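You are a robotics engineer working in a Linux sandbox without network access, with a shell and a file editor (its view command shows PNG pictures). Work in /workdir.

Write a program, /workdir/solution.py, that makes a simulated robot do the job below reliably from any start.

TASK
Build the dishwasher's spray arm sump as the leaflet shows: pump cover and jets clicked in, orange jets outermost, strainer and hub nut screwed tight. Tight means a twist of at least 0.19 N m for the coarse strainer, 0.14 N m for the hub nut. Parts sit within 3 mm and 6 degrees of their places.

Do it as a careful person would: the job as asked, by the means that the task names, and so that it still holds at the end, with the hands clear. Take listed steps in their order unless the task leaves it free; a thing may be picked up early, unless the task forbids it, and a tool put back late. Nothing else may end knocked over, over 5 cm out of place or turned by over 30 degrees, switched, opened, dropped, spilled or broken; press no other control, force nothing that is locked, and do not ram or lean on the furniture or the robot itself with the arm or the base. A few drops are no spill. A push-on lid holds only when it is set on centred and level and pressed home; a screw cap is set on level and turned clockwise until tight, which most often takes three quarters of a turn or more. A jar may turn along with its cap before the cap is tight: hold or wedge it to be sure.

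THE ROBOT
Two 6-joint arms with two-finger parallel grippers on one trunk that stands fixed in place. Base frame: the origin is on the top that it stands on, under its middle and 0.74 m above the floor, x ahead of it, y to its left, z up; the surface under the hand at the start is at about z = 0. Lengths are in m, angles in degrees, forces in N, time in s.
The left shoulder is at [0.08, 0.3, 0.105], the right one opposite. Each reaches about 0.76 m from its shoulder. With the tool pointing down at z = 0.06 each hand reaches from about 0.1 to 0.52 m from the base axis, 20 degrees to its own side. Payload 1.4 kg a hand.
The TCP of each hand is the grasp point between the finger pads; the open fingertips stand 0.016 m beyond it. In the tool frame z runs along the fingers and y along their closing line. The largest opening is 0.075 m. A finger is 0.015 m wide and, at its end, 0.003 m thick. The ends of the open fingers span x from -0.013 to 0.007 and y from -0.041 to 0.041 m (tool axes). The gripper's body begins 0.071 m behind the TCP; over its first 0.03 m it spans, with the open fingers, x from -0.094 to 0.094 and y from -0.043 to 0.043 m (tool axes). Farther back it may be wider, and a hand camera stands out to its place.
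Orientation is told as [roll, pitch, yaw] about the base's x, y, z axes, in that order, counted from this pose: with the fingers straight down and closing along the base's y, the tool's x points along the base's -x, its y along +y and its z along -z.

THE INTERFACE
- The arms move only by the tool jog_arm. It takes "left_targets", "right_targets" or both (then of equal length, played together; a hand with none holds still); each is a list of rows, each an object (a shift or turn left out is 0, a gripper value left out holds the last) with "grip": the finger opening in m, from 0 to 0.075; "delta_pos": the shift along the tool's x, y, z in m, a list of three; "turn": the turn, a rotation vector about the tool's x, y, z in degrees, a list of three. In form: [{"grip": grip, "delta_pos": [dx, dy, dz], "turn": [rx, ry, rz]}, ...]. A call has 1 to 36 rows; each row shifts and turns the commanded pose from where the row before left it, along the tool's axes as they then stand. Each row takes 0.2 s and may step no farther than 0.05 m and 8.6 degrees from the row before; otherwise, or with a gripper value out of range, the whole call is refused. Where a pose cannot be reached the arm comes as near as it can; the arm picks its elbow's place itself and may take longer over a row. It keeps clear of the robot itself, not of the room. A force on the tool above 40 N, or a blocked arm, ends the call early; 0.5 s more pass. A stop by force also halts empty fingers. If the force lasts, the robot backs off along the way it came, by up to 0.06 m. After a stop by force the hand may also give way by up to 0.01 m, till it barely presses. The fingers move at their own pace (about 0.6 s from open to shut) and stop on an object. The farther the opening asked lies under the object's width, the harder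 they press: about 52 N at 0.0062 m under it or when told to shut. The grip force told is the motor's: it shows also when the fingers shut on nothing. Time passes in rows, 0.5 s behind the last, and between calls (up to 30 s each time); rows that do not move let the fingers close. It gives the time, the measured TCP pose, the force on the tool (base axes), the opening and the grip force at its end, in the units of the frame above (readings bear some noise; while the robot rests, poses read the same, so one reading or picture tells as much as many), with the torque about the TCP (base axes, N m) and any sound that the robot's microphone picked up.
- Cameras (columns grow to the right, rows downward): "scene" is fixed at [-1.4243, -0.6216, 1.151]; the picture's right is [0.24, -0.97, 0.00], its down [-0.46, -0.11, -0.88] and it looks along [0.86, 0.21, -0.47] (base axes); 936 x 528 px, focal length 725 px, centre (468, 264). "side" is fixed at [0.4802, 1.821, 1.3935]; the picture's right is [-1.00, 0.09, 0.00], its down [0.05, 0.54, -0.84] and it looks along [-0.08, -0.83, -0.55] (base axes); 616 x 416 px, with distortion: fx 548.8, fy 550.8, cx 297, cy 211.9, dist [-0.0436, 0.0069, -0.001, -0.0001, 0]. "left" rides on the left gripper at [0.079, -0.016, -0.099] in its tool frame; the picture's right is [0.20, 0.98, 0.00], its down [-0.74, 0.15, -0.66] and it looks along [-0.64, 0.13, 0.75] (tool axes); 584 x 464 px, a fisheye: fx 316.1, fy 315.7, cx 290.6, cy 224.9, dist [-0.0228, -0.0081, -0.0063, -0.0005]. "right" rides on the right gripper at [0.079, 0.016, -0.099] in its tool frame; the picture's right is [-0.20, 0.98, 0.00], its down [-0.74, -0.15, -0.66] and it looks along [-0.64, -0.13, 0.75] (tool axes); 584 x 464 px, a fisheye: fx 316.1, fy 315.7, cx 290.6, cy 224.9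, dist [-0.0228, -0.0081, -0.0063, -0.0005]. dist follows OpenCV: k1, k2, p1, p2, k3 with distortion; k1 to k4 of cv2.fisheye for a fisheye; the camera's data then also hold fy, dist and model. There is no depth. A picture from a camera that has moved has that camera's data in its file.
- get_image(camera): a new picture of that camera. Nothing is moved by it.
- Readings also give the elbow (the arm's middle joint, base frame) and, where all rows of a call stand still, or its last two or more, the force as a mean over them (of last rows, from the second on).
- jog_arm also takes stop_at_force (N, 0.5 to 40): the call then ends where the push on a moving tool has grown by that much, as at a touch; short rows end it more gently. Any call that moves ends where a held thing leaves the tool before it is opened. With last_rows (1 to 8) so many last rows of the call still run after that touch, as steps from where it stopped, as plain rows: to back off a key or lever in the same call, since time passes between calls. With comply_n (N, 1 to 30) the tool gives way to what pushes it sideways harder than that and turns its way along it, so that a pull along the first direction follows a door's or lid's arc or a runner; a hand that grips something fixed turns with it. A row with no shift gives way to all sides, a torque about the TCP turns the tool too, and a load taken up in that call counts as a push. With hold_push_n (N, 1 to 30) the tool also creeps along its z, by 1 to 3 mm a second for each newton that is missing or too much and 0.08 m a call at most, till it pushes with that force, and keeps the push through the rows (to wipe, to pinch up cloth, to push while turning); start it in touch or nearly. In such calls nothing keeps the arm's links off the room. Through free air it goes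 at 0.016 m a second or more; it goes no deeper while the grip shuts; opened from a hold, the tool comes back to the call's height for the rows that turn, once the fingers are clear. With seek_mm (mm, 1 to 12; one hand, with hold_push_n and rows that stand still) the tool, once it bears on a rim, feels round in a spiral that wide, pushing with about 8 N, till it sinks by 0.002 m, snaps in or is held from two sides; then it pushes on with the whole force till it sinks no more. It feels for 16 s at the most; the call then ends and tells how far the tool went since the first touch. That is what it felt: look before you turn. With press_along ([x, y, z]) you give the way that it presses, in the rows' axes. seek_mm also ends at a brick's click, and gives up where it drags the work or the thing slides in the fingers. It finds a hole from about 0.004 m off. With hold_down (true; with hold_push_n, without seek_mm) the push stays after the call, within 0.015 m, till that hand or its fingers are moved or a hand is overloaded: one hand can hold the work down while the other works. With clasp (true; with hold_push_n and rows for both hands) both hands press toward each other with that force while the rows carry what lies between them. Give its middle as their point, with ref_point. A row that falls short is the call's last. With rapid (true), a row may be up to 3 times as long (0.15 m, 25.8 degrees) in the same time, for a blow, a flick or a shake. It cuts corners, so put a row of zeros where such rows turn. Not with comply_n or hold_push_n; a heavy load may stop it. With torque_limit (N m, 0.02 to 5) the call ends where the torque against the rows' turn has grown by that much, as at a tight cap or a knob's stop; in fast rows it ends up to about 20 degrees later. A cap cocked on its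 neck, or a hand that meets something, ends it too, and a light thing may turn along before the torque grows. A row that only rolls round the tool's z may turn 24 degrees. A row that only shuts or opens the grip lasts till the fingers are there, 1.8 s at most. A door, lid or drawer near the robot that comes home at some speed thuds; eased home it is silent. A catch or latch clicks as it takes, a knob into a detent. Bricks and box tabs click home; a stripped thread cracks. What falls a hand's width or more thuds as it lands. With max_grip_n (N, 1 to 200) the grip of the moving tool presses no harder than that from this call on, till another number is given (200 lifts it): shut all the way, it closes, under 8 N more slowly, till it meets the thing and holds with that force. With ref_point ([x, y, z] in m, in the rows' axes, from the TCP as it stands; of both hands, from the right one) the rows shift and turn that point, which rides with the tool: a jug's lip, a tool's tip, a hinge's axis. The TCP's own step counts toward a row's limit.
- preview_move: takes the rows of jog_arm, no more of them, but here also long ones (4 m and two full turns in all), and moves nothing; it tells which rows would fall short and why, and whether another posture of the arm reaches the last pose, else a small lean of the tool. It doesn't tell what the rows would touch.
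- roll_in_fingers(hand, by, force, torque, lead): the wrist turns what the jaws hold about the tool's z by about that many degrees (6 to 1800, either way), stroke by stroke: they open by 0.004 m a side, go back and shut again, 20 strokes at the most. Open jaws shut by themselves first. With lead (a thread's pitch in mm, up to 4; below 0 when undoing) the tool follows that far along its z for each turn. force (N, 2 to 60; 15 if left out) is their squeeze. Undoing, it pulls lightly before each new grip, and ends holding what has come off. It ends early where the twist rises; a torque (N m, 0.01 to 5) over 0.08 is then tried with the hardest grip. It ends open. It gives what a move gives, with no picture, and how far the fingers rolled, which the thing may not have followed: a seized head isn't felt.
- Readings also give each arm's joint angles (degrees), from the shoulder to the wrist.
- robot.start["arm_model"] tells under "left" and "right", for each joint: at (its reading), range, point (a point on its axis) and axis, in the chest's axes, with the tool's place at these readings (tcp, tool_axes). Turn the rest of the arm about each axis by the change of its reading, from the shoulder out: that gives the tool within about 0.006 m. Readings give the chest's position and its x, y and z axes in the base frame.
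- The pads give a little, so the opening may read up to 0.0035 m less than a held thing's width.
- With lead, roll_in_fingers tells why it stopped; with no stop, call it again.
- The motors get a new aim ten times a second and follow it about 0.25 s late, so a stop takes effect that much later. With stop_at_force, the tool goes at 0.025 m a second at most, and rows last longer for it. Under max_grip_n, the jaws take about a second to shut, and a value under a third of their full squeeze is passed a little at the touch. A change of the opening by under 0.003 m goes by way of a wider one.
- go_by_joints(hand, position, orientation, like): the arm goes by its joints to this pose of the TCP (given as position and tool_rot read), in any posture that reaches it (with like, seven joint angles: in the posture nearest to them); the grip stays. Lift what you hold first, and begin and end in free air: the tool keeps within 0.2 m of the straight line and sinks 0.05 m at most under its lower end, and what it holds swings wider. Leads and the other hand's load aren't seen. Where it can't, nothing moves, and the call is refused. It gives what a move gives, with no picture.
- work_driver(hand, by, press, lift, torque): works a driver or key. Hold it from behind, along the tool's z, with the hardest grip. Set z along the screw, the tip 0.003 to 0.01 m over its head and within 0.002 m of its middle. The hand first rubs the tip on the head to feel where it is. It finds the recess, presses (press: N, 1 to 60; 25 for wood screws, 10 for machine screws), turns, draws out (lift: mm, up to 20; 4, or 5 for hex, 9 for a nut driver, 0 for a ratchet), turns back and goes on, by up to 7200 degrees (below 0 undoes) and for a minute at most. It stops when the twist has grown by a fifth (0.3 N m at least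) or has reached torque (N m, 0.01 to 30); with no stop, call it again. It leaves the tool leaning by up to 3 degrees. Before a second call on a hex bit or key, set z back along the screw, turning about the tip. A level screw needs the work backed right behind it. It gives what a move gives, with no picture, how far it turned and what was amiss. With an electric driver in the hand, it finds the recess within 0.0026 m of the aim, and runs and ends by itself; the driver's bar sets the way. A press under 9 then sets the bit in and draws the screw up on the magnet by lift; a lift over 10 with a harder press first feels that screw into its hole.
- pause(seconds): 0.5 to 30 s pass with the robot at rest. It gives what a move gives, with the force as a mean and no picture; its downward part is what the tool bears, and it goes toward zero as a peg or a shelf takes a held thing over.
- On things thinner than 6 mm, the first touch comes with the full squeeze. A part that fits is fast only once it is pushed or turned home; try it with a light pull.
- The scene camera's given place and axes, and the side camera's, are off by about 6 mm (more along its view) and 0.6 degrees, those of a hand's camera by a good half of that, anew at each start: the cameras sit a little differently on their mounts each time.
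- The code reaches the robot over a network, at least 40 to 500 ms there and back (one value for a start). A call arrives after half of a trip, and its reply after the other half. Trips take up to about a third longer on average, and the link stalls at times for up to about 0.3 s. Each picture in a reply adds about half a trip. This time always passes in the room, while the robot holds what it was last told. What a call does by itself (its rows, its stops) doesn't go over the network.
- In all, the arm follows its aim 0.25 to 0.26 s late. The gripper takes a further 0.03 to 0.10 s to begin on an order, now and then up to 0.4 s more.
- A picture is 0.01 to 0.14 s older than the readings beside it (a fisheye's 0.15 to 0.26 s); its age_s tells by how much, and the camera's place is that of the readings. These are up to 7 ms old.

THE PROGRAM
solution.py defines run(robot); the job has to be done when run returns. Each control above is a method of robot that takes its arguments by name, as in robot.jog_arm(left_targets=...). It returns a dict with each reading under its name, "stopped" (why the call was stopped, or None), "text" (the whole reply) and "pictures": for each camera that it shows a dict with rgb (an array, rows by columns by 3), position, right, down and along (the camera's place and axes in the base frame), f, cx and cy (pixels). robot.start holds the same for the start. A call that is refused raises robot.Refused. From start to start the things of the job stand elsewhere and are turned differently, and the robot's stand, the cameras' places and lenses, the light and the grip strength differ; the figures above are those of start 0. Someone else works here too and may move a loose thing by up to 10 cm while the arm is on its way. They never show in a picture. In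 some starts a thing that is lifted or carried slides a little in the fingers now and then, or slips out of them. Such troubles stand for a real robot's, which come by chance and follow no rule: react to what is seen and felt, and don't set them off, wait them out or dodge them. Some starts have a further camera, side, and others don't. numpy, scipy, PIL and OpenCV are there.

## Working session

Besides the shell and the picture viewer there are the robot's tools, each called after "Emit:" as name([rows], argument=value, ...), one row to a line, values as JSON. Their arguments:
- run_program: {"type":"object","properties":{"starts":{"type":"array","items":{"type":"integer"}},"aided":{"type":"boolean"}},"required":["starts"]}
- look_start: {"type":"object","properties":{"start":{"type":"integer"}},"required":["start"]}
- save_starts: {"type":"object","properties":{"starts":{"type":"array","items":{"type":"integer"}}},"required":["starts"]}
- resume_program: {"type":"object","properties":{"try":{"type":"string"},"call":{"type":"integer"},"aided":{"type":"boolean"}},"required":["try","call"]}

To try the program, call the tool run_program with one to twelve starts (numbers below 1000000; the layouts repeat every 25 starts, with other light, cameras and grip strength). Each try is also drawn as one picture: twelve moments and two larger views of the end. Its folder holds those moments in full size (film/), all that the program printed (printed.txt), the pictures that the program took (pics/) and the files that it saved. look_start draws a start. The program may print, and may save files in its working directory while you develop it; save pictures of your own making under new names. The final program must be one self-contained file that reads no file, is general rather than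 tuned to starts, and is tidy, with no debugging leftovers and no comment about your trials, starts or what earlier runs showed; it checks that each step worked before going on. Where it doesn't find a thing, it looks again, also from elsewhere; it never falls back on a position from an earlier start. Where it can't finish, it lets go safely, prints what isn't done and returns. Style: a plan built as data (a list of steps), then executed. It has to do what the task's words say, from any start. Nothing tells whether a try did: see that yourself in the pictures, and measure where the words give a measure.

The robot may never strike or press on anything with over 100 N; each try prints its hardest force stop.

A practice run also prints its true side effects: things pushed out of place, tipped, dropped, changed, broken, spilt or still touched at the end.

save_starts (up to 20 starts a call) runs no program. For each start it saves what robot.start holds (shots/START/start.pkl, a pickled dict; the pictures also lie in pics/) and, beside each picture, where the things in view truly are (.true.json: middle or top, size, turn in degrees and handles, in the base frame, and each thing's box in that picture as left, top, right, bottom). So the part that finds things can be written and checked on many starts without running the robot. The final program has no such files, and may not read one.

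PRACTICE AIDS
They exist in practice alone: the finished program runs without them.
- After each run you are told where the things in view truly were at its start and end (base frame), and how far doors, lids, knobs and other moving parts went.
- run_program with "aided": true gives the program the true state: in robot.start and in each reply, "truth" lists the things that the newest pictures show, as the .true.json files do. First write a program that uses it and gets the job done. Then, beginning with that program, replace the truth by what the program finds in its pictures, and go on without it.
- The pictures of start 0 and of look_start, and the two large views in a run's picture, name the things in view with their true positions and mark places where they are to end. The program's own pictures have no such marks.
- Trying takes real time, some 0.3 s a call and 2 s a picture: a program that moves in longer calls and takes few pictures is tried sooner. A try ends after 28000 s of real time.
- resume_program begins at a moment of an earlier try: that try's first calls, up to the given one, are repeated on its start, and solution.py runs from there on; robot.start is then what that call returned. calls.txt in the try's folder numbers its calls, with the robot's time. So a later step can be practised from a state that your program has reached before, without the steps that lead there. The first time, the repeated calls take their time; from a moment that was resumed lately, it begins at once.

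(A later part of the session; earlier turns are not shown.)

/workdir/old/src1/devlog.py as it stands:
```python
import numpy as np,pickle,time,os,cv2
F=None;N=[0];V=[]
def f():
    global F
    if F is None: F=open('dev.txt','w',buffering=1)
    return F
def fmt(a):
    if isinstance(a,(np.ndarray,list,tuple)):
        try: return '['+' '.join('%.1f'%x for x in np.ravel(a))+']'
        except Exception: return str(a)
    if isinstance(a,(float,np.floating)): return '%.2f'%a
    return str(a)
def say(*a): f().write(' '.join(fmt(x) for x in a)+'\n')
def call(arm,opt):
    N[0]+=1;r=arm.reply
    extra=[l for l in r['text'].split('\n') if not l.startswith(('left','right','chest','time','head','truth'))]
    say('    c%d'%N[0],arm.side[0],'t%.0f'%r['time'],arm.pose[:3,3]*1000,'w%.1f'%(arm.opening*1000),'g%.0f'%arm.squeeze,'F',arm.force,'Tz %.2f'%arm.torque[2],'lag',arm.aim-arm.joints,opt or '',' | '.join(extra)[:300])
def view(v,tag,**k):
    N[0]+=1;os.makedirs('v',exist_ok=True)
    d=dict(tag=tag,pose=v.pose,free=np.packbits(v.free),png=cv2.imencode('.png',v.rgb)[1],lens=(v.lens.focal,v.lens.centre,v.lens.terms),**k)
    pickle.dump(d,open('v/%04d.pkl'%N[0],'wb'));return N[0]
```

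```bash
cd /workdir && wc -l src/*.py && ls dev runs | head -100
```

```text
   103 src/a_geometry.py
   167 src/b_shapes.py
    60 src/c_gripper.py
   224 src/d_matching.py
    33 src/devlog.py
    80 src/e_chain.py
   285 src/f_arm.py
   124 src/g_parts.py
    39 src/h_room.py
   154 src/i_kinds.py
    99 src/j_finding.py
   176 src/k_bench.py
   202 src/l_hand.py
   107 src/m_choosing.py
   319 src/n_job.py
  2172 total
dev:
__pycache__
ar
arm1.py
ba0.pkl
ba0.py
base.py
cam.py
ds.py
expl.py
fake.py
findtest.py
fing0.py
fing1.py
fit.py
heldviews.py
kin1.py
kin2.py
kin3.py
ld.py
lg
loc5.py
mont.py
parts1.py
plantest.py
py
refit.py
scr1.py
sump1.py
sv.py
t1.py
t2.py
t3.py
t4.py
t5.py
tp
tw
vw.py

runs:
003_start1
004_start1
005_start9
006_start2
007_start1
008_start13
008_start18
008_start4
008_start8
009_start26
009_start28
009_start29
009_start31
009_start33
009_start37
009_start38
009_start40
009_start42
009_start43
009_start45
009_start47
010_start25
010_start27
011_start25
011_start30
012_start50
012_start52
012_start55
012_start56
012_start57
013_start52
013_start55
013_start56
013_start57
014_start50
014_start55
014_start56
014_start57
015_start75
015_start76
015_start83
015_start88
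015_start97
016_start100
016_start101
016_start104
016_start109
016_start114
016_start117
016_start120
016_start122
```

```bash
cd /workdir && cat src/a_geometry.py src/e_chain.py src/h_room.py
```

```text
"""Builds the dishwasher's spray arm sump as the leaflet shows.

The hand cameras do all the measuring. Each picture is matched with edge models of the sump, its
board and the parts; that tells where the hand truly is, how a part sits in the fingers and how far
it is from its seat. Poses are 4 x 4 matrices, lengths are in m, the models' own sizes in mm.
"""
from collections import namedtuple
from copy import copy
from dataclasses import dataclass
from functools import lru_cache
from itertools import combinations, islice, product

import cv2
import numpy as np
from scipy.spatial.transform import Rotation

MM = 0.001
X, Y, Z = np.eye(3)


# ---------------------------------------------------------------- geometry

def unit(v):
    v = np.asarray(v, float)
    return v / (np.linalg.norm(v, axis=-1, keepdims=True) + 1e-12)


def spin(rotvec):
    """Rotation matrix of a rotation vector in degrees."""
    return cv2.Rodrigues(np.radians(np.asarray(rotvec, float)))[0]


def spin_of(matrix):
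    """Rotation vector in degrees of a rotation matrix."""
    return Rotation.from_matrix(matrix[:3, :3]).as_rotvec(degrees=True)


def about(axis, degrees):
    """Rotation matrices about the x, y or z axis, told as 0, 1 or 2."""
    angle, first, second = np.radians(degrees), (axis + 1) % 3, (axis + 2) % 3
    matrix = np.zeros(np.shape(angle) + (3, 3))
    matrix[..., axis, axis] = 1
    matrix[..., first, first] = matrix[..., second, second] = np.cos(angle)
    matrix[..., second, first], matrix[..., first, second] = np.sin(angle), -np.sin(angle)
    return matrix


def frame(position=(0, 0, 0), rotation=np.eye(3)):
    batch = np.broadcast_shapes(np.shape(position)[:-1], np.shape(rotation)[:-2])
    pose = np.zeros(batch + (4, 4))
    pose[..., :3, :3], pose[..., :3, 3], pose[..., 3, 3] = rotation, position, 1
    return pose


def inverse(pose):
    return frame(-pose[:3, :3].T @ pose[:3, 3], pose[:3, :3].T)


def carry(pose, points):
    if pose.ndim == 3:
        return np.asarray(points, float) @ pose[:, :3, :3].transpose(0, 2, 1) + pose[:, None, :3, 3]
    return np.asarray(points, float) @ pose[:3, :3].T + pose[:3, 3]


def shifted(pose, by):
    return frame(by) @ pose


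def turn_about(pivot, rotvec):
    rotation = spin(rotvec)
    return frame(pivot - rotation @ pivot, rotation)


def angle_between(a, b):
    return np.degrees(np.arccos(np.clip(unit(a) @ unit(b), -1, 1)))


def swing(a, b):
    """The shortest rotation vector that takes direction a to direction b."""
    return unit(np.cross(a, b)) * angle_between(a, b)


def heading(degrees):
    return about(2, degrees)[..., 0]


def bearing(v):
    return np.degrees(np.arctan2(v[..., 1], v[..., 0]))


def wrap(degrees, period=360):
    return (degrees + period / 2) % period - period / 2


def between(a, b, share):
    """The pose that lies this share of the way from a to b."""
    rotation = spin(share * spin_of(b @ inverse(a))) @ a[:3, :3]
    return frame(a[:3, 3] + share * (b[:3, 3] - a[:3, 3]), rotation)


def gap(a, b):
    """Distance and angle between two poses."""
    return np.linalg.norm(a[:3, 3] - b[:3, 3]), np.linalg.norm(spin_of(b @ inverse(a)))
from d_matching import *  # DEV


# ---------------------------------------------------------------- kinematics

JOINTS = [0, 1, 3, 4, 5, 6]
FINGERS_DOWN = np.diag([-1.0, 1, -1])
WALL = -0.73


def tool_reading(reply, side):
    turn = Rotation.from_euler("xyz", reply[side + "_tool_rot"], degrees=True)
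    return frame(reply[side + "_position"], turn.as_matrix() @ FINGERS_DOWN)


class Chain:
    """An arm's six joints in degrees: facing, shoulder, elbow and the wrist's pitch, side, roll."""

    def __init__(self, model, chest):
        points = np.array(model["point"])[JOINTS] + chest
        axes = unit(np.array(model["axis"])[JOINTS])
        tool_axes = Rotation.from_matrix(np.array(model["tool_axes"]).T).as_matrix()
        tool = frame(np.add(model["tcp"], chest), tool_axes)
        points[4] = points[5] + axes[5] * ((points[4] - points[5]) @ axes[5])
        self.base, self.wrist = points[0] * [1, 1, 0], carry(inverse(tool), points[4])
        self.shoulder = np.array([np.hypot(*(points[1] - points[0])[:2]), points[1, 2]])
        self.links = np.linalg.norm(np.diff(points[1:5], axis=0), axis=1)
        self.home = self.solve(tool)
        sense = np.sign((self.posture(self.home)[2] * axes).sum(1))
        travel = np.array(model["range"])[JOINTS].T - np.array(model["at"])[JOINTS]
        self.low, self.high = np.sort(self.home + sense * travel, axis=0)
        self.low[2] = max(self.low[2], 8)

    def posture(self, joints):
        """The tool's pose, and a point on each joint's axis with its direction."""
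        facing, side, roll = joints[..., 0], joints[..., 4], joints[..., 5]
        slopes = np.cumsum(joints[..., 1:4], axis=-1)
        out, across = heading(facing), heading(facing + 90)
        point = self.base + out * self.shoulder[0] + Z * self.shoulder[1]
        points = [self.base + 0 * out, point]
        for length, slope in zip(self.links, np.radians(np.moveaxis(slopes, -1, 0))[..., None]):
            points.append(points[-1] + length * (out * np.sin(slope) + Z * np.cos(slope)))
        pitched = about(2, facing) @ about(1, slopes[..., 2] - 180)
        rotation = pitched @ about(0, side) @ about(2, roll) @ FINGERS_DOWN
        axes = [Z + 0 * out, across, across, across, pitched[..., 0], -rotation[..., 2]]
        pose = frame(points[-1] - rotation @ self.wrist, rotation)
        return pose, np.stack([*points, points[-1]], axis=-2), np.stack(axes, axis=-2)

    def pose(self, joints):
        return self.posture(joints)[0]

    def solve(self, pose):
        """The joints for a pose, whatever their limits."""
        wrist = pose[..., :3, :3] @ self.wrist + pose[..., :3, 3] - self.base
        facing = bearing(wrist)
        turn = about(2, -facing) @ pose[..., :3, :3] @ FINGERS_DOWN
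        pitch = np.arctan2(turn[..., 0, 2], turn[..., 2, 2])
        side = -np.arcsin(np.clip(turn[..., 1, 2], -1, 1))
        roll = np.arctan2(turn[..., 1, 0], turn[..., 1, 1])
        upper, fore, last = self.links
        out = np.hypot(wrist[..., 0], wrist[..., 1]) + last * np.sin(pitch) - self.shoulder[0]
        up = wrist[..., 2] + last * np.cos(pitch) - self.shoulder[1]
        cosine = (out ** 2 + up ** 2 - upper ** 2 - fore ** 2) / (2 * upper * fore)
        bend = np.arccos(np.clip(cosine, -1, 1))
        slope = np.arctan2(out, up) - np.arctan2(fore * np.sin(bend), upper + fore * np.cos(bend))
        rest = np.degrees([slope, bend, pitch + np.pi - slope - bend, side, roll])
        return np.stack([facing, *rest], axis=-1)

    def within(self, joints):
        """How many degrees these joints stay within their limits."""
        return np.minimum(joints - self.low, self.high - joints).min(-1)

    def off_wall(self, joints):
        """How far the wrist keeps from the wall at the table's right end."""
        return self.posture(joints)[1][..., 3:5, 1].min(-1) - 0.055 - WALL

    def slack(self, pose):
        """How many degrees a pose stays from the joints' limits, a stretched elbow and the wall."""
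        joints = self.solve(pose)
        return np.min([self.within(joints), joints[..., 2] / 2.5 - 1, self.off_wall(joints) / 0.002], axis=0)
from c_gripper import *  # DEV


# ---------------------------------------------------------------- keeping clear

class Room:
    """A height map of all that stands on the table. What is clear here is clear straight up, too."""

    CORNER, SIZE = np.array([-0.15, -0.85]), (1400, 900)
    MARGINS = np.array([0, 2, 4, 6, 9, 13, 20])

    def __init__(self, solids):
        top = np.zeros(self.SIZE, np.uint8)
        pieces = [carry(pose, piece) for shape, pose in solids for piece in shape.pieces()]
        for piece in sorted(pieces, key=lambda points: points[:, 2].max()):
            hull = cv2.convexHull(np.rint((piece[:, :2] - self.CORNER) / MM).astype(np.int32))
            cv2.fillConvexPoly(top, hull, int(np.clip(round(piece[:, 2].max() / MM), 0, 255)))
        self.levels = []
        for margin in range(self.MARGINS[-1] + 1):
            if margin in self.MARGINS:
                self.levels.append(top.ravel())
            top = cv2.dilate(top, cv2.getStructuringElement(margin % 2, (3, 3)))

    def cells(self, points):
        cell = np.clip(np.rint((points[..., :2] - self.CORNER) / MM), 0, np.flip(self.SIZE) - 1)
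        return (cell[..., 1] * self.SIZE[1] + cell[..., 0]).astype(int)

    def height(self, points):
        return self.levels[0][self.cells(points)] * MM

    def clearance(self, poses, points):
        """For each pose, how many mm its points keep clear sideways, and half of that downward."""
        points = carry(poses, points)
        cells, heights = self.cells(points), np.minimum(points[..., 2] / MM, 254)
        kept, left = np.full(len(poses), -1), np.arange(len(poses))
        for margin, level in zip(self.MARGINS, self.levels):
            left = left[(heights[left] >= level[cells[left]] + margin / 2).all(1)]
            kept[left] = margin
        return kept
```

```bash
cd /workdir && cat src/f_arm.py
```

```text
from h_room import *  # DEV
from e_chain import *  # DEV
import devlog  # DEV


SLACK = 5


class Trouble(Exception):
    """A step has not worked."""


class Drift:
    """A Kalman filter for how far the hand truly lies from where its motors read it.

    The error is a twist, made up of the arm's mounting and, for each joint, an offset, a wave over
    its travel, a sag, its backlash and a remainder that is forgotten as the joint moves on.
    """

    MOUNTING = [0.008, 0.012, 0.003, *np.radians([0.4, 0.4, 1.5])]
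    PER_JOINT = np.radians([1.2, 0.7, 0.7, 0.5, 0.1, 0.22])

    def __init__(self, chain, joints):
        self.chain, self.joints, self.play = chain, joints, np.zeros(6)
        spread = np.append(self.MOUNTING, np.repeat(self.PER_JOINT, 6))
        self.state, self.covariance = np.zeros(len(spread)), np.diag(spread ** 2)
        self.state[-12:-6] = np.radians([-0.12, 0, 0, -0.08, -0.12, -0.08])

    def effects(self, joints, play):
        pose, points, axes = self.chain.posture(joints)
        twists = np.hstack([np.cross(points, axes), axes]).T
        lever = np.cross(points[4] - points, -Z)
        angles = np.radians(joints)
        terms = (1, np.sin(angles), np.cos(angles), (lever * axes).sum(1) / 0.3, play, 1)
        return np.hstack([np.eye(6)] + [twists * term for term in terms])

    def error(self, joints, play=None):
        return screw(self.effects(joints, self.play if play is None else play) @ self.state)

    def ways(self):
        effects = self.effects(self.joints, self.play)
        floor = freedom(self.chain.pose(self.joints)[:3, 3], 0.0007, 0.15)
        return np.linalg.cholesky(effects @ self.covariance @ effects.T + floor.T @ floor).T

    def moved(self, joints):
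        change, self.joints = joints - self.joints, joints
        self.play = np.clip(self.play + change / 0.15, -1, 1)
        kept = np.ones(len(self.state))
        kept[-6:] = np.exp(-(np.abs(change) + 0.3 * np.abs(change).max() + 0.2) / 20)
        self.state *= kept
        self.covariance *= np.outer(kept, kept)
        self.covariance += np.diag(1 - kept ** 2) * self.PER_JOINT[-1] ** 2

    def shaken(self, by):
        """A push may have shifted the board, which all is measured from."""
        self.covariance[:6, :6] += np.diag(np.array([by, by, 0, 0, 0, by]) ** 2)

    def observe(self, error, ways):
        ways = np.vstack([ways, freedom(self.chain.pose(self.joints)[:3, 3], 0.0003, 0.08)])
        effects = self.effects(self.joints, self.play)
        spread = effects @ self.covariance @ effects.T + ways.T @ ways
        gain = np.linalg.solve(spread, effects @ self.covariance).T
        self.state += gain @ (twist_of(error) - effects @ self.state)
        self.covariance -= gain @ spread @ gain.T
        self.covariance = (self.covariance + self.covariance.T) / 2


class Arm:
    """Moves one arm to true poses, making up for its joints' friction and its readings' error."""

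    ROW_SHIFT, ROW_TURN, ROWS = 0.048, 8.4, 36
    GIVE = np.degrees(1 / np.array([80, 80, 80, 10, 10, 10]))

    def __init__(self, robot, side):
        self.robot, self.side = robot, side
        self.chain = Chain(robot.start["arm_model"][side], robot.start["chest position"])
        self.drift = Drift(self.chain, self.chain.home)
        self.snaps = 0
        self.read(robot.start)
        self.lost_aim()
        self.friction = np.array([0.45, 1.0, 0.9, 0.9, 0.7, 1.0])
        self.given_mount = inverse(self.chain.pose(self.joints)) @ camera_pose(robot.start["pictures"][side])
        self.mount = self.given_mount

    # -- what the arm knows about itself

    def read(self, reply):
        self.note(tool_reading(reply, self.side))
        self.opening = reply[self.side + "_gripper_width"]
        self.force = np.array(reply.get(self.side + "_mean force", reply[self.side + "_contact_force"]))
        self.torque = np.array(reply[self.side + "_wrist_torque"])
        self.reply = reply
        self.snaps += "snap" in reply["text"].partition("heard:")[2]

    def note(self, read_pose):
        self.joints = self.chain.solve(read_pose)
        self.drift.moved(self.joints)
        self.reckon()

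    def reckon(self):
        self.pose = self.drift.error(self.joints) @ self.chain.pose(self.joints)

    def correct(self, true_pose, ways):
        self.drift.observe(true_pose @ inverse(self.chain.pose(self.joints)), ways)
        self.reckon()

    def solve(self, goal):
        """The joint readings at which the hand truly is at the goal."""
        joints = self.chain.solve(goal)
        for _ in range(3):
            joints = self.chain.solve(inverse(self.drift.error(joints)) @ goal)
        return joints

    def points(self, opening=None):
        return hand_points(self.side, round((self.opening if opening is None else opening) / MM))

    def picture(self):
        """A new view in the tool's frame, with the gripper masked."""
        reply = self.robot.get_image(camera=self.side)
        self.truth = reply.get("truth")  # DEV
        view = View(reply["pictures"][self.side])
        self.note(view.pose @ inverse(self.given_mount))
        view.pose = self.mount
        view.free = view.beside(gripper_pieces(round(self.opening / MM)))
        return view

    def find_mount(self, picture):
        """Finds how the camera sits on the hand, from the fingers' outline."""
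        view = View(picture)
        view.pose = self.given_mount
        match = search(view, finger_shape(self.opening), np.eye(4), freedom(view.eye, 0.004, 0.3))
        if match.support > 0.55:
            self.mount = inverse(match.pose) @ self.given_mount
        return match.support > 0.55

    # -- moving

    def send(self, aims, grip=None, rest=0, **options):
        """Commands a run of joint aims, at least one row for each. Tells if nothing stopped it."""
        rows, pose = [], self.chain.pose(self.aim)
        for aim in aims:
            start, end = pose, self.chain.pose(aim)
            distance, angle = gap(start, end)
            count = int(max(distance / self.ROW_SHIFT, angle / self.ROW_TURN)) + 1
            for index in range(count):
                before, pose = pose, between(start, end, (index + 1) / count)
                step = inverse(before) @ pose
                rows.append({"delta_pos": step[:3, 3].tolist(), "turn": spin_of(step).tolist()})
            self.aim = aim
        rows += [{} for _ in range(rest)]
        if grip is not None:
            rows[0]["grip"] = float(np.clip(grip, 0, OPEN))
        for first in range(0, len(rows), self.ROWS):
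            targets = {self.side + "_targets": rows[first:first + self.ROWS]}
            self.read(self.robot.jog_arm(**targets, **options))
            devlog.call(self, options)  # DEV
            if self.reply["stopped"]:
                self.lost_aim()
                return False
        return True

    def lost_aim(self):
        """After the robot has moved by itself, the command is best taken to be the reading."""
        self.aim, self.way = self.joints.copy(), np.zeros(6)

    def drive(self, targets, grip=None, rest=1, free=True, **options):
        """Leads the joints through targets, each pulled ahead by as much as its friction takes.

        A joint that turns back is pulled by a little less, so that it rather stops short. In free
        air, where a joint comes to rest tells how far ahead of it the command truly is.
        """
        first, edge = self.joints, self.aim - self.joints
        aims, anchor, aim, way = [], first, self.aim, self.way
        for joints in np.clip(targets, self.chain.low + 1.5, self.chain.high - 1.5):
            moving = np.abs(joints - anchor) > 0.05
            way, anchor = np.where(moving, np.sign(joints - anchor), way), np.where(moving, joints, anchor)
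            aim = np.where(moving, joints + way * self.friction * np.where(way == self.way, 1, 0.75), aim)
            aims.append(aim)
        turned, self.way = way * self.way < 0, way
        if not self.send(aims, grip, rest, **options):
            return False
        if free and np.linalg.norm(self.force) < 12:
            slid = (self.joints - first) * way > 0.04
            taken = (self.aim - self.joints - edge) * way / 2
            learn = turned & (slid | (taken > self.friction)) & (np.abs(anchor - first).max() < 15)
            self.friction = np.clip(self.friction + 0.3 * (taken - self.friction) * learn, 0.2, 1.6)
            stuck = np.abs(self.joints - first) < 0.04
            self.aim = np.where(anchor != first, self.joints + way * (self.friction - 0.15 * stuck), self.aim)
            self.aim = self.joints + np.clip(self.aim - self.joints, -self.friction, self.friction)
        return True

    def follow(self, poses, **options):
        targets = np.array([self.solve(pose) for pose in poses])
        if self.chain.within(targets).min() < -3:
            raise Trouble("the arm cannot reach that far")
        return self.drive(targets, **options)

    def miss(self, goal, point, within):
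        """How far a point of the hand and its turn are from the goal, in shares of what may be."""
        error = np.append(carry(goal, point) - carry(self.pose, point), spin_of(goal @ inverse(self.pose)))
        return error / np.repeat(within, (2, 1, 2, 1))

    def nudge(self, goal, point, within, **options):
        """A short move by the few joints that are surest to get a point of the hand to the goal."""
        _, points, axes = self.chain.posture(self.joints)
        shifts = np.cross(axes, carry(self.pose, point) - points) * np.radians(1)
        effects = np.hstack([shifts, axes]) / np.repeat(within, (2, 1, 2, 1))
        miss, choices = self.miss(goal, point, within), []
        for used in np.array(list(product((0, 1), repeat=6))[1:]):
            slopes = effects * used[:, None]
            change = np.linalg.solve(slopes @ slopes.T + 0.01 * np.eye(6), slopes @ miss)
            doubt = self.friction * np.where(change * self.way > 0, 0.12, 0.4)
            cost = ((miss - change @ slopes) ** 2).sum() + ((slopes * doubt[:, None]) ** 2).sum()
            if self.chain.within(self.joints + change) > 1.5:
                choices.append((cost, change))
        _, change = min(choices, key=lambda choice: choice[0], default=(0, np.zeros(6)))
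        count = int(np.linalg.norm(change @ shifts) / 0.002) + 1
        return self.drive(np.linspace(self.joints, self.joints + change, count + 1)[1:], **options)

    def move(self, goal, step=0.02, **options):
        return self.follow(straight(self.pose, goal, step), **options)

    def lean_on(self, point, force):
        """Pulls each joint as far past its aim as a force through this point bends it."""
        _, points, axes = self.chain.posture(self.joints)
        bent = (np.cross(point - points, force) * axes).sum(1) * self.GIVE
        return self.send(np.linspace(self.aim, self.aim + bent, 7)[1:], rest=2)

    def ease(self):
        """Takes the aim back to where the joints stand, so that the hand presses on nothing."""
        self.send(np.linspace(self.aim, self.joints, 3)[1:])
        self.way = np.zeros(6)

    def grip(self, opening, force=200):
        self.send([], opening, rest=1, max_grip_n=force)

    def ladder(self, pose, top=0.3):
        """Poses a centimetre apart straight above this one, leaning outward where they must."""
        tip, across = carry(pose, Z * TIP), heading(self.chain.solve(pose)[0] + 90)
        leaning = np.array([turn_about(tip, -across * lean) @ pose for lean in range(0, 70, 2)])
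        rungs, wanted = [pose], min(SLACK, self.chain.slack(pose))
        for rise in np.arange(0.01, top - tip[2], 0.01):
            leaning = leaning[np.argmax(self.chain.slack(shifted(leaning, Z * rise)) >= wanted):]
            if self.chain.slack(shifted(leaning[0], Z * rise)) < wanted:
                break
            rungs.append(shifted(leaning[0], Z * rise))
        return np.array(rungs)

    def sweep(self, start, end, step, turn):
        """The poses after the start when all joints go evenly to the end. By the wall the arm
        swings away before it stretches."""
        stations, joints = [self.chain.solve(start), self.chain.solve(end)], []
        room = self.chain.off_wall(np.linspace(*stations, 9))
        if room.min() < min(0.01, room[0], room[-1]):
            nearer, farther = sorted(stations, key=lambda station: station[0])
            stations.insert(1, np.append(farther[0], nearer[1:]))
        for first, last in zip(stations, stations[1:]):
            poses = self.chain.pose(np.linspace(first, last, 9))
            distance, angle = np.max([gap(*pair) for pair in zip(poses, poses[1:])], axis=0) * 8
            joints += [*np.linspace(first, last, int(max(distance / step, angle / turn)) + 2)[1:]]
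        return self.chain.pose(np.array(joints))

    def overhead(self, joints):
        """The way straight up and then across to a posture high above all things."""
        up = self.ladder(self.pose, 0.23)
        return [*up[:0:-3][::-1], *self.sweep(up[-1], self.chain.pose(np.array(joints, float)), 0.04, 7)]

    def route(self, goal, room, points):
        """The lowest way up, across and down to the goal that keeps the points clear, or None."""
        ladders = [self.ladder(self.pose), self.ladder(goal)]
        tips = [carry(ladder, Z[None] * TIP)[:, 0, 2] for ladder in ladders]
        for wanted, height in product((20, 13, 6), np.arange(0, 0.31, 0.01)):
            up, down = (ladder[:np.searchsorted(tip, height) + 1] for ladder, tip in zip(ladders, tips))
            if room.clearance(np.array([up[-1], down[-1]]), points).min() < wanted:
                continue
            if room.clearance(self.sweep(up[-1], down[-1], 0.012, 3), points).min() >= wanted:
                across = self.sweep(up[-1], down[-1], 0.035, 7)
                return [*up[:0:-3][::-1], up[-1], *across, down[-1], *down[:-1:2][::-1]]
        return None


def straight(start, goal, step):
    distance, angle = gap(start, goal)
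    count = int(max(distance / step, angle / 6)) + 1
    return [between(start, goal, (index + 1) / count) for index in range(count)]
```

```bash
cd /workdir && cat src/n_job.py
```

```text
from m_choosing import *  # DEV


# ---------------------------------------------------------------- the job

STOWED = (35, -25, 100, 88, 0, 0)
LOOKOUTS = ([(facing, -5, 78, 90, 25, -85) for facing in (8, 30, 52, -14, -36, -58, -80, -102)],
            [(facing, -5, 78, 90, -25, 85) for facing in (-91, -69)]
            + [(facing, 10, 62, 90, -25, 85) for facing in (-47, -25, -3, 19, 41, 63)])


class Job:
    """The right arm carries out the steps; each action is a method that raises Trouble if it fails."""

    ATTEMPTS = 5

    def __init__(self, robot):
        self.robot = robot
        self.arm, self.idle_arm = Arm(robot, "right"), Arm(robot, "left")
        body = Shape().tube(60, 0, 400).solid((-150, -850, 0), (750, WALL / MM, 400))
        for arm in (self.arm, self.idle_arm):
            body.tube(57, 0, 145, arm.chain.base[:2] / MM)
        self.bench = Bench(self.arm, Kind("robot", body))
        self.hand = Hand(self.arm, self.bench)
        self.planner = Planner(self.hand)
        self.oriented = self.surveyed = False
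        self.parts, self.failures = {}, 0

    def carry_out(self, step):
        """Tries a step till it has worked, looking at everything anew after each failure."""
        for self.failures in range(self.ATTEMPTS):
            say('=====', step.action, step.kind.name, self.failures)  # DEV
            try:
                if not self.oriented:
                    self.orient()
                if not self.surveyed and not self.bench.held:
                    self.survey()
                getattr(self, step.action)(step)
                return True
            except (Trouble, self.robot.Refused, np.linalg.LinAlgError) as trouble:
                print(f"{step}: {trouble}")
                say('TROUBLE', str(trouble))  # DEV
                self.oriented = self.surveyed = False
        return False

    # -- looking round

    def prepare(self):
        self.idle_arm.follow(self.idle_arm.overhead(STOWED))
        mounted = self.arm.find_mount(self.robot.start["pictures"]["right"])
        for joints in LOOKOUTS[0]:
            if not mounted:
                self.arm.follow(self.arm.overhead(joints))
                mounted = self.arm.find_mount(self.robot.get_image(camera="right")["pictures"]["right"])
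        say('mount', mounted)  # DEV

    def look_from(self, joints):
        self.hand.go(self.arm.overhead(joints))
        return self.bench.look()

    def orient(self):
        """Frees the hand from the work, takes it up and finds the sump."""
        bench = self.bench
        if bench.held and bench.held.placed:
            self.hand.let_go()
        if not bench.held and self.arm.opening < 0.004:
            self.arm.grip(0.008)
        for joints in LOOKOUTS[0] + LOOKOUTS[1]:
            if bench.locate_sump(self.look_from(joints)):
                break
        else:
            raise Trouble("the sump is nowhere to be seen")
        for thing in bench.things:
            if thing.placed and thing.kind is SPRAY_ARM:
                bench.find_turn(thing, [bench.look()])
        self.oriented = True

    def survey(self):
        """Finds all loose things. If a part stays missing, it looks from elsewhere, and in the tub."""
        bench, views = self.bench, []
        doubted = bench.loose()
        bench.things = [thing for thing in bench.things if thing not in doubted]
        for lookouts in LOOKOUTS:
            views += [self.look_from(joints) for joints in lookouts]
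            bench.things += [thing for thing in doubted if bench.confirm(thing, views)]
            doubted = []
            bench.find_loose(views)
            if not any(kind.pinches for kind in bench.missing()):
                break
        else:
            bench.find_loose(views, in_sump=True)
        self.surveyed = True

    # -- bringing a part to its seat

    def fetch(self, step):
        """Picks up a part for this step, setting it down first if no grasp suits its seat."""
        bench, hand, planner = self.bench, self.hand, self.planner
        for _ in range(4):
            things = [bench.held] if bench.held else [thing for thing in bench.loose() if thing.kind is step.kind]
            if not things:
                raise Trouble(f"no {step.kind.name} is to be seen")
            afresh = bench.held and self.failures > 1 and 0 in step.kind.lays
            for thing in () if afresh else things:
                grasp = planner.best_grasp(thing, step)
                if grasp:
                    if not bench.held:
                        hand.pick(thing, *grasp)
                    self.parts[step] = thing
                    return thing
            _, pose, grasp = planner.best_lay(things[0], step)
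            if not bench.held:
                hand.pick(things[0], *grasp)
            hand.lay(pose)
            self.find_again(things[0])
        raise Trouble(f"the {step.kind.name} cannot be turned the right way up")

    def find_again(self, thing):
        """Sees how a part that was set down has come to rest."""
        arm, bench = self.arm, self.bench
        bench.things.remove(thing)
        views = []
        for rung in (4, 7):
            self.hand.go(arm.ladder(arm.pose)[1:rung + 1], grip=OPEN)
            views.append(bench.look())
        bench.find_loose(views, kinds=[thing.kind])
        if thing.kind in bench.missing():
            self.survey()

    def set_in(self, step):
        """Brings the held part over its seat, lowers it from gate to gate and feels it in."""
        arm, bench, hand = self.arm, self.bench, self.hand
        thing, room, snaps = bench.held, bench.room(), arm.snaps
        score = self.planner.rate_seats(step, inverse(bench.hold)[None], bench.pinch, room)[:, 0]
        if step.torque:
            seats = shifted(self.planner.seats(step), Z * step.rest * MM)
            score += hand.stroke(seats @ inverse(bench.hold), bench.pinch, room, seats[0, :3, 3], STROKE) / 20
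        if score.max() < 0:
            raise Trouble(f"the {thing.kind.name} cannot be set in as it is held")
        within = (step.play * MM / 2, 0.002, 1, 0.4 if step.kind is SCREEN else 6)
        loose = [bench.one(kind) for kind in step.seat if kind is not TUB]

        def seat():
            return self.planner.seats(step)[score.argmax()]

        def tool_at(height):
            return shifted(seat(), Z * height * MM) @ inverse(bench.hold)

        def height_now():
            return (arm.pose @ bench.hold - seat())[2, 3] / MM

        def measure():
            view = bench.look(*loose)
            seen = [bench.sight(base, view, 0.001, 3) for base in loose]
            say('  seat off', (thing.pose - seat())[:3, 3] / MM, spin_of(thing.pose @ inverse(seat())))  # DEV
            return view, all(seen)

        def lower(height):
            if height_now() > height + 14:
                hand.move(tool_at(height + 8), 0.005)
            hand.settle(tool_at(height), bench.hold[:3, 3], within)

        def feel_in():
            lower(step.entry + 3)
            arm.nudge(tool_at(max(step.entry - 6, step.rest - 3)), bench.hold[:3, 3], within, free=False)
            say('  probe got', height_now())  # DEV
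            if height_now() > max(step.entry - 2.5, step.depth):
                arm.ease()
                measure()  # DEV
                hand.seek(step.push)
                say('  sought', height_now())  # DEV
            if height_now() > step.rest + 5:
                hand.move(tool_at(step.rest + 3), 0.004, free=False)
            if arm.snaps == snaps:
                arm.nudge(tool_at(step.rest - 2), bench.hold[:3, 3], within, free=False)
            say('  down', height_now())  # DEV
            for share in (0.4, 1, 1.3, 1.6) if step.action == "click" else ():
                if arm.snaps == snaps and -3 < height_now() < step.entry - 2:
                    arm.lean_on(seat()[:3, 3], -Z * step.push * share)
                    arm.ease()
            arm.ease()
            hand.check_grip()

        say('seat', score.max(), 'joints', arm.chain.solve(tool_at(0)))  # DEV
        ladder = arm.ladder(tool_at(step.gates[1]))
        hand.travel(ladder[min(len(ladder) - 1, round((step.gates[0] - step.gates[1]) / 10))])
        view, seen = measure()
        bench.check_unmoved(view)
        if not seen and step.action == "click":
            raise Trouble("the place for the part is not where it was")
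        for gate in step.gates[1:]:
            for _ in range(3):
                lower(gate)
                measure()
                if np.abs(arm.miss(tool_at(gate), bench.hold[:3, 3], within)).max() < 2:
                    break
        for _ in range(3):
            feel_in()
            if step.action == "click" and arm.snaps == snaps:
                hand.move(shifted(arm.pose, Z * 0.01), 0.002, free=False)
            measure()
            off = (thing.pose - seat())[:3, 3] / MM
            if arm.snaps > snaps or (np.hypot(*off[:2]) < 5 and step.rest - 8 < off[2] < step.depth):
                thing.placed = True
                return
            hand.move(tool_at(step.gates[-1] + 3), 0.005, free=False)
            measure()
            lower(step.gates[-1])
            measure()
        raise Trouble(f"the {thing.kind.name} does not go in")

    def check_seated(self, thing, step):
        """Makes sure by sight, if need be from farther up, that a part sits in its place."""
        arm, bench, upon = self.arm, self.bench, False
        for rung in (0, 5, 8):
            if rung:
                self.hand.go(arm.ladder(arm.pose)[:rung + 1])
            view, seats = bench.look(thing), self.planner.seats(step)
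            seat = seats[0] if len(seats) == 1 else frame(seats[0, :3, 3], about(2, bearing(thing.pose[:3, 0])))
            thing.pose = seat
            if bench.sight(thing, view, 0.0015, 2, 0.002):
                off = (thing.pose - seat)[:3, 3] / MM
                say('  SEATED', off)  # DEV
                upon = np.hypot(*off[:2]) < 3.5
                if upon and off[2] < (3 if step.torque else step.depth + 0.5):
                    return
        thing.placed = upon and step.torque > 0
        raise Trouble(f"the {thing.kind.name} does not sit in its place")

    # -- the actions

    def placed_part(self, step):
        thing = self.parts.get(step)
        return thing if thing and thing.placed else None

    def insert(self, step):
        if not self.placed_part(step):
            self.fetch(step)
            self.set_in(step)
            self.hand.let_go()
        self.check_seated(self.parts[step], step)

    click = insert

    def screw(self, step):
        """Sets a part on its thread and turns it, stroke by stroke, till it is tight."""
        arm, bench, hand = self.arm, self.bench, self.hand
        if not self.placed_part(step):
            self.fetch(step)
            self.set_in(step)
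        thing, grasp, turned = self.parts[step], None, 0
        while turned > -3600:
            pivot = self.planner.seats(step)[0, :3, 3]
            if not bench.held:
                thing.stand(pivot, bearing(thing.pose[:3, 0]))
                degrees, grasp = self.planner.best_stroke(thing, pivot, STROKE)
                hand.grasp(thing, *grasp, 0)
            elif not grasp:
                degrees = -hand.stroke(arm.pose[None], bench.pinch, bench.room(), pivot, STROKE)[0]
            if hand.twist(pivot, degrees, step.torque):
                hand.let_go()
                return self.check_seated(thing, step)
            turned += min(degrees, -30)
            if grasp and not thing.kind.period:
                hand.wind_back(pivot, degrees, *grasp)
            else:
                hand.let_go()
                thing.stand(pivot, bearing(thing.pose[:3, 0]))
                bench.sight(thing, bench.look(thing), 0.001, 8, 0.002)
            say('  AFTER', turned, thing.middle * 1000)  # DEV
        raise Trouble(f"the {thing.kind.name} does not come tight")

    def align(self, step):
        """Swings the spray arm into line, within so many degrees of play, by its outermost jet."""
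        arm, bench, hand = self.arm, self.bench, self.hand
        thing = bench.one(step.kind)
        for _ in range(4):
            seat = self.planner.seats(step)[0]
            bench.put(thing, frame(seat[:3, 3], about(2, bearing(thing.pose[:3, 0]))))
            hand.see(thing, bench.look(), 0.001, 5)
            off = wrap(bearing(seat[:3, 0]) - bearing(thing.pose[:3, 0]), thing.kind.period)
            say('  align', off)  # DEV
            if abs(off) < step.play:
                return
            jet = max(bench.jets(), key=lambda jet: np.linalg.norm(jet.middle - thing.middle))
            degrees, grasp = self.planner.best_stroke(jet, seat[:3, 3], off)
            hand.grasp(jet, *grasp, 0)
            before, path = jet.pose, hand.orbit(seat[:3, 3], degrees)
            hand.go(path, free=False)
            arm.nudge(path[-1], bench.hold[:3, 3], (0.001, 0.004, 3, 6), free=False)
            hand.let_go()
            swung = wrap(bearing(jet.middle - seat[:3, 3]) - bearing((before - seat)[:3, 3]))
            jet.pose = before
            bench.put(thing, turn_about(seat[:3, 3], Z * swung) @ thing.pose)
        raise Trouble(f"the {thing.kind.name} does not stay in line")

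    def withdraw(self, step):
        """Lets go of whatever is still held, and takes the hand up and away."""
        bench = self.bench
        try:
            if bench.held and not bench.held.placed:
                self.hand.lay(self.planner.best_lay(bench.held, step)[1])
            elif bench.held:
                self.hand.let_go()
        except (Trouble, self.robot.Refused) as trouble:
            print(f"While letting go: {trouble}")
        self.arm.follow(self.arm.overhead(LOOKOUTS[0][4]))


def run(robot):
    job = Job(robot)
    job.prepare()
    for index, step in enumerate(PLAN):
        if not job.carry_out(step):
            print("Not done:", "; ".join(map(str, PLAN[index:])))
            break
    else:
        print("The sump is built.")
    job.withdraw(step)
```

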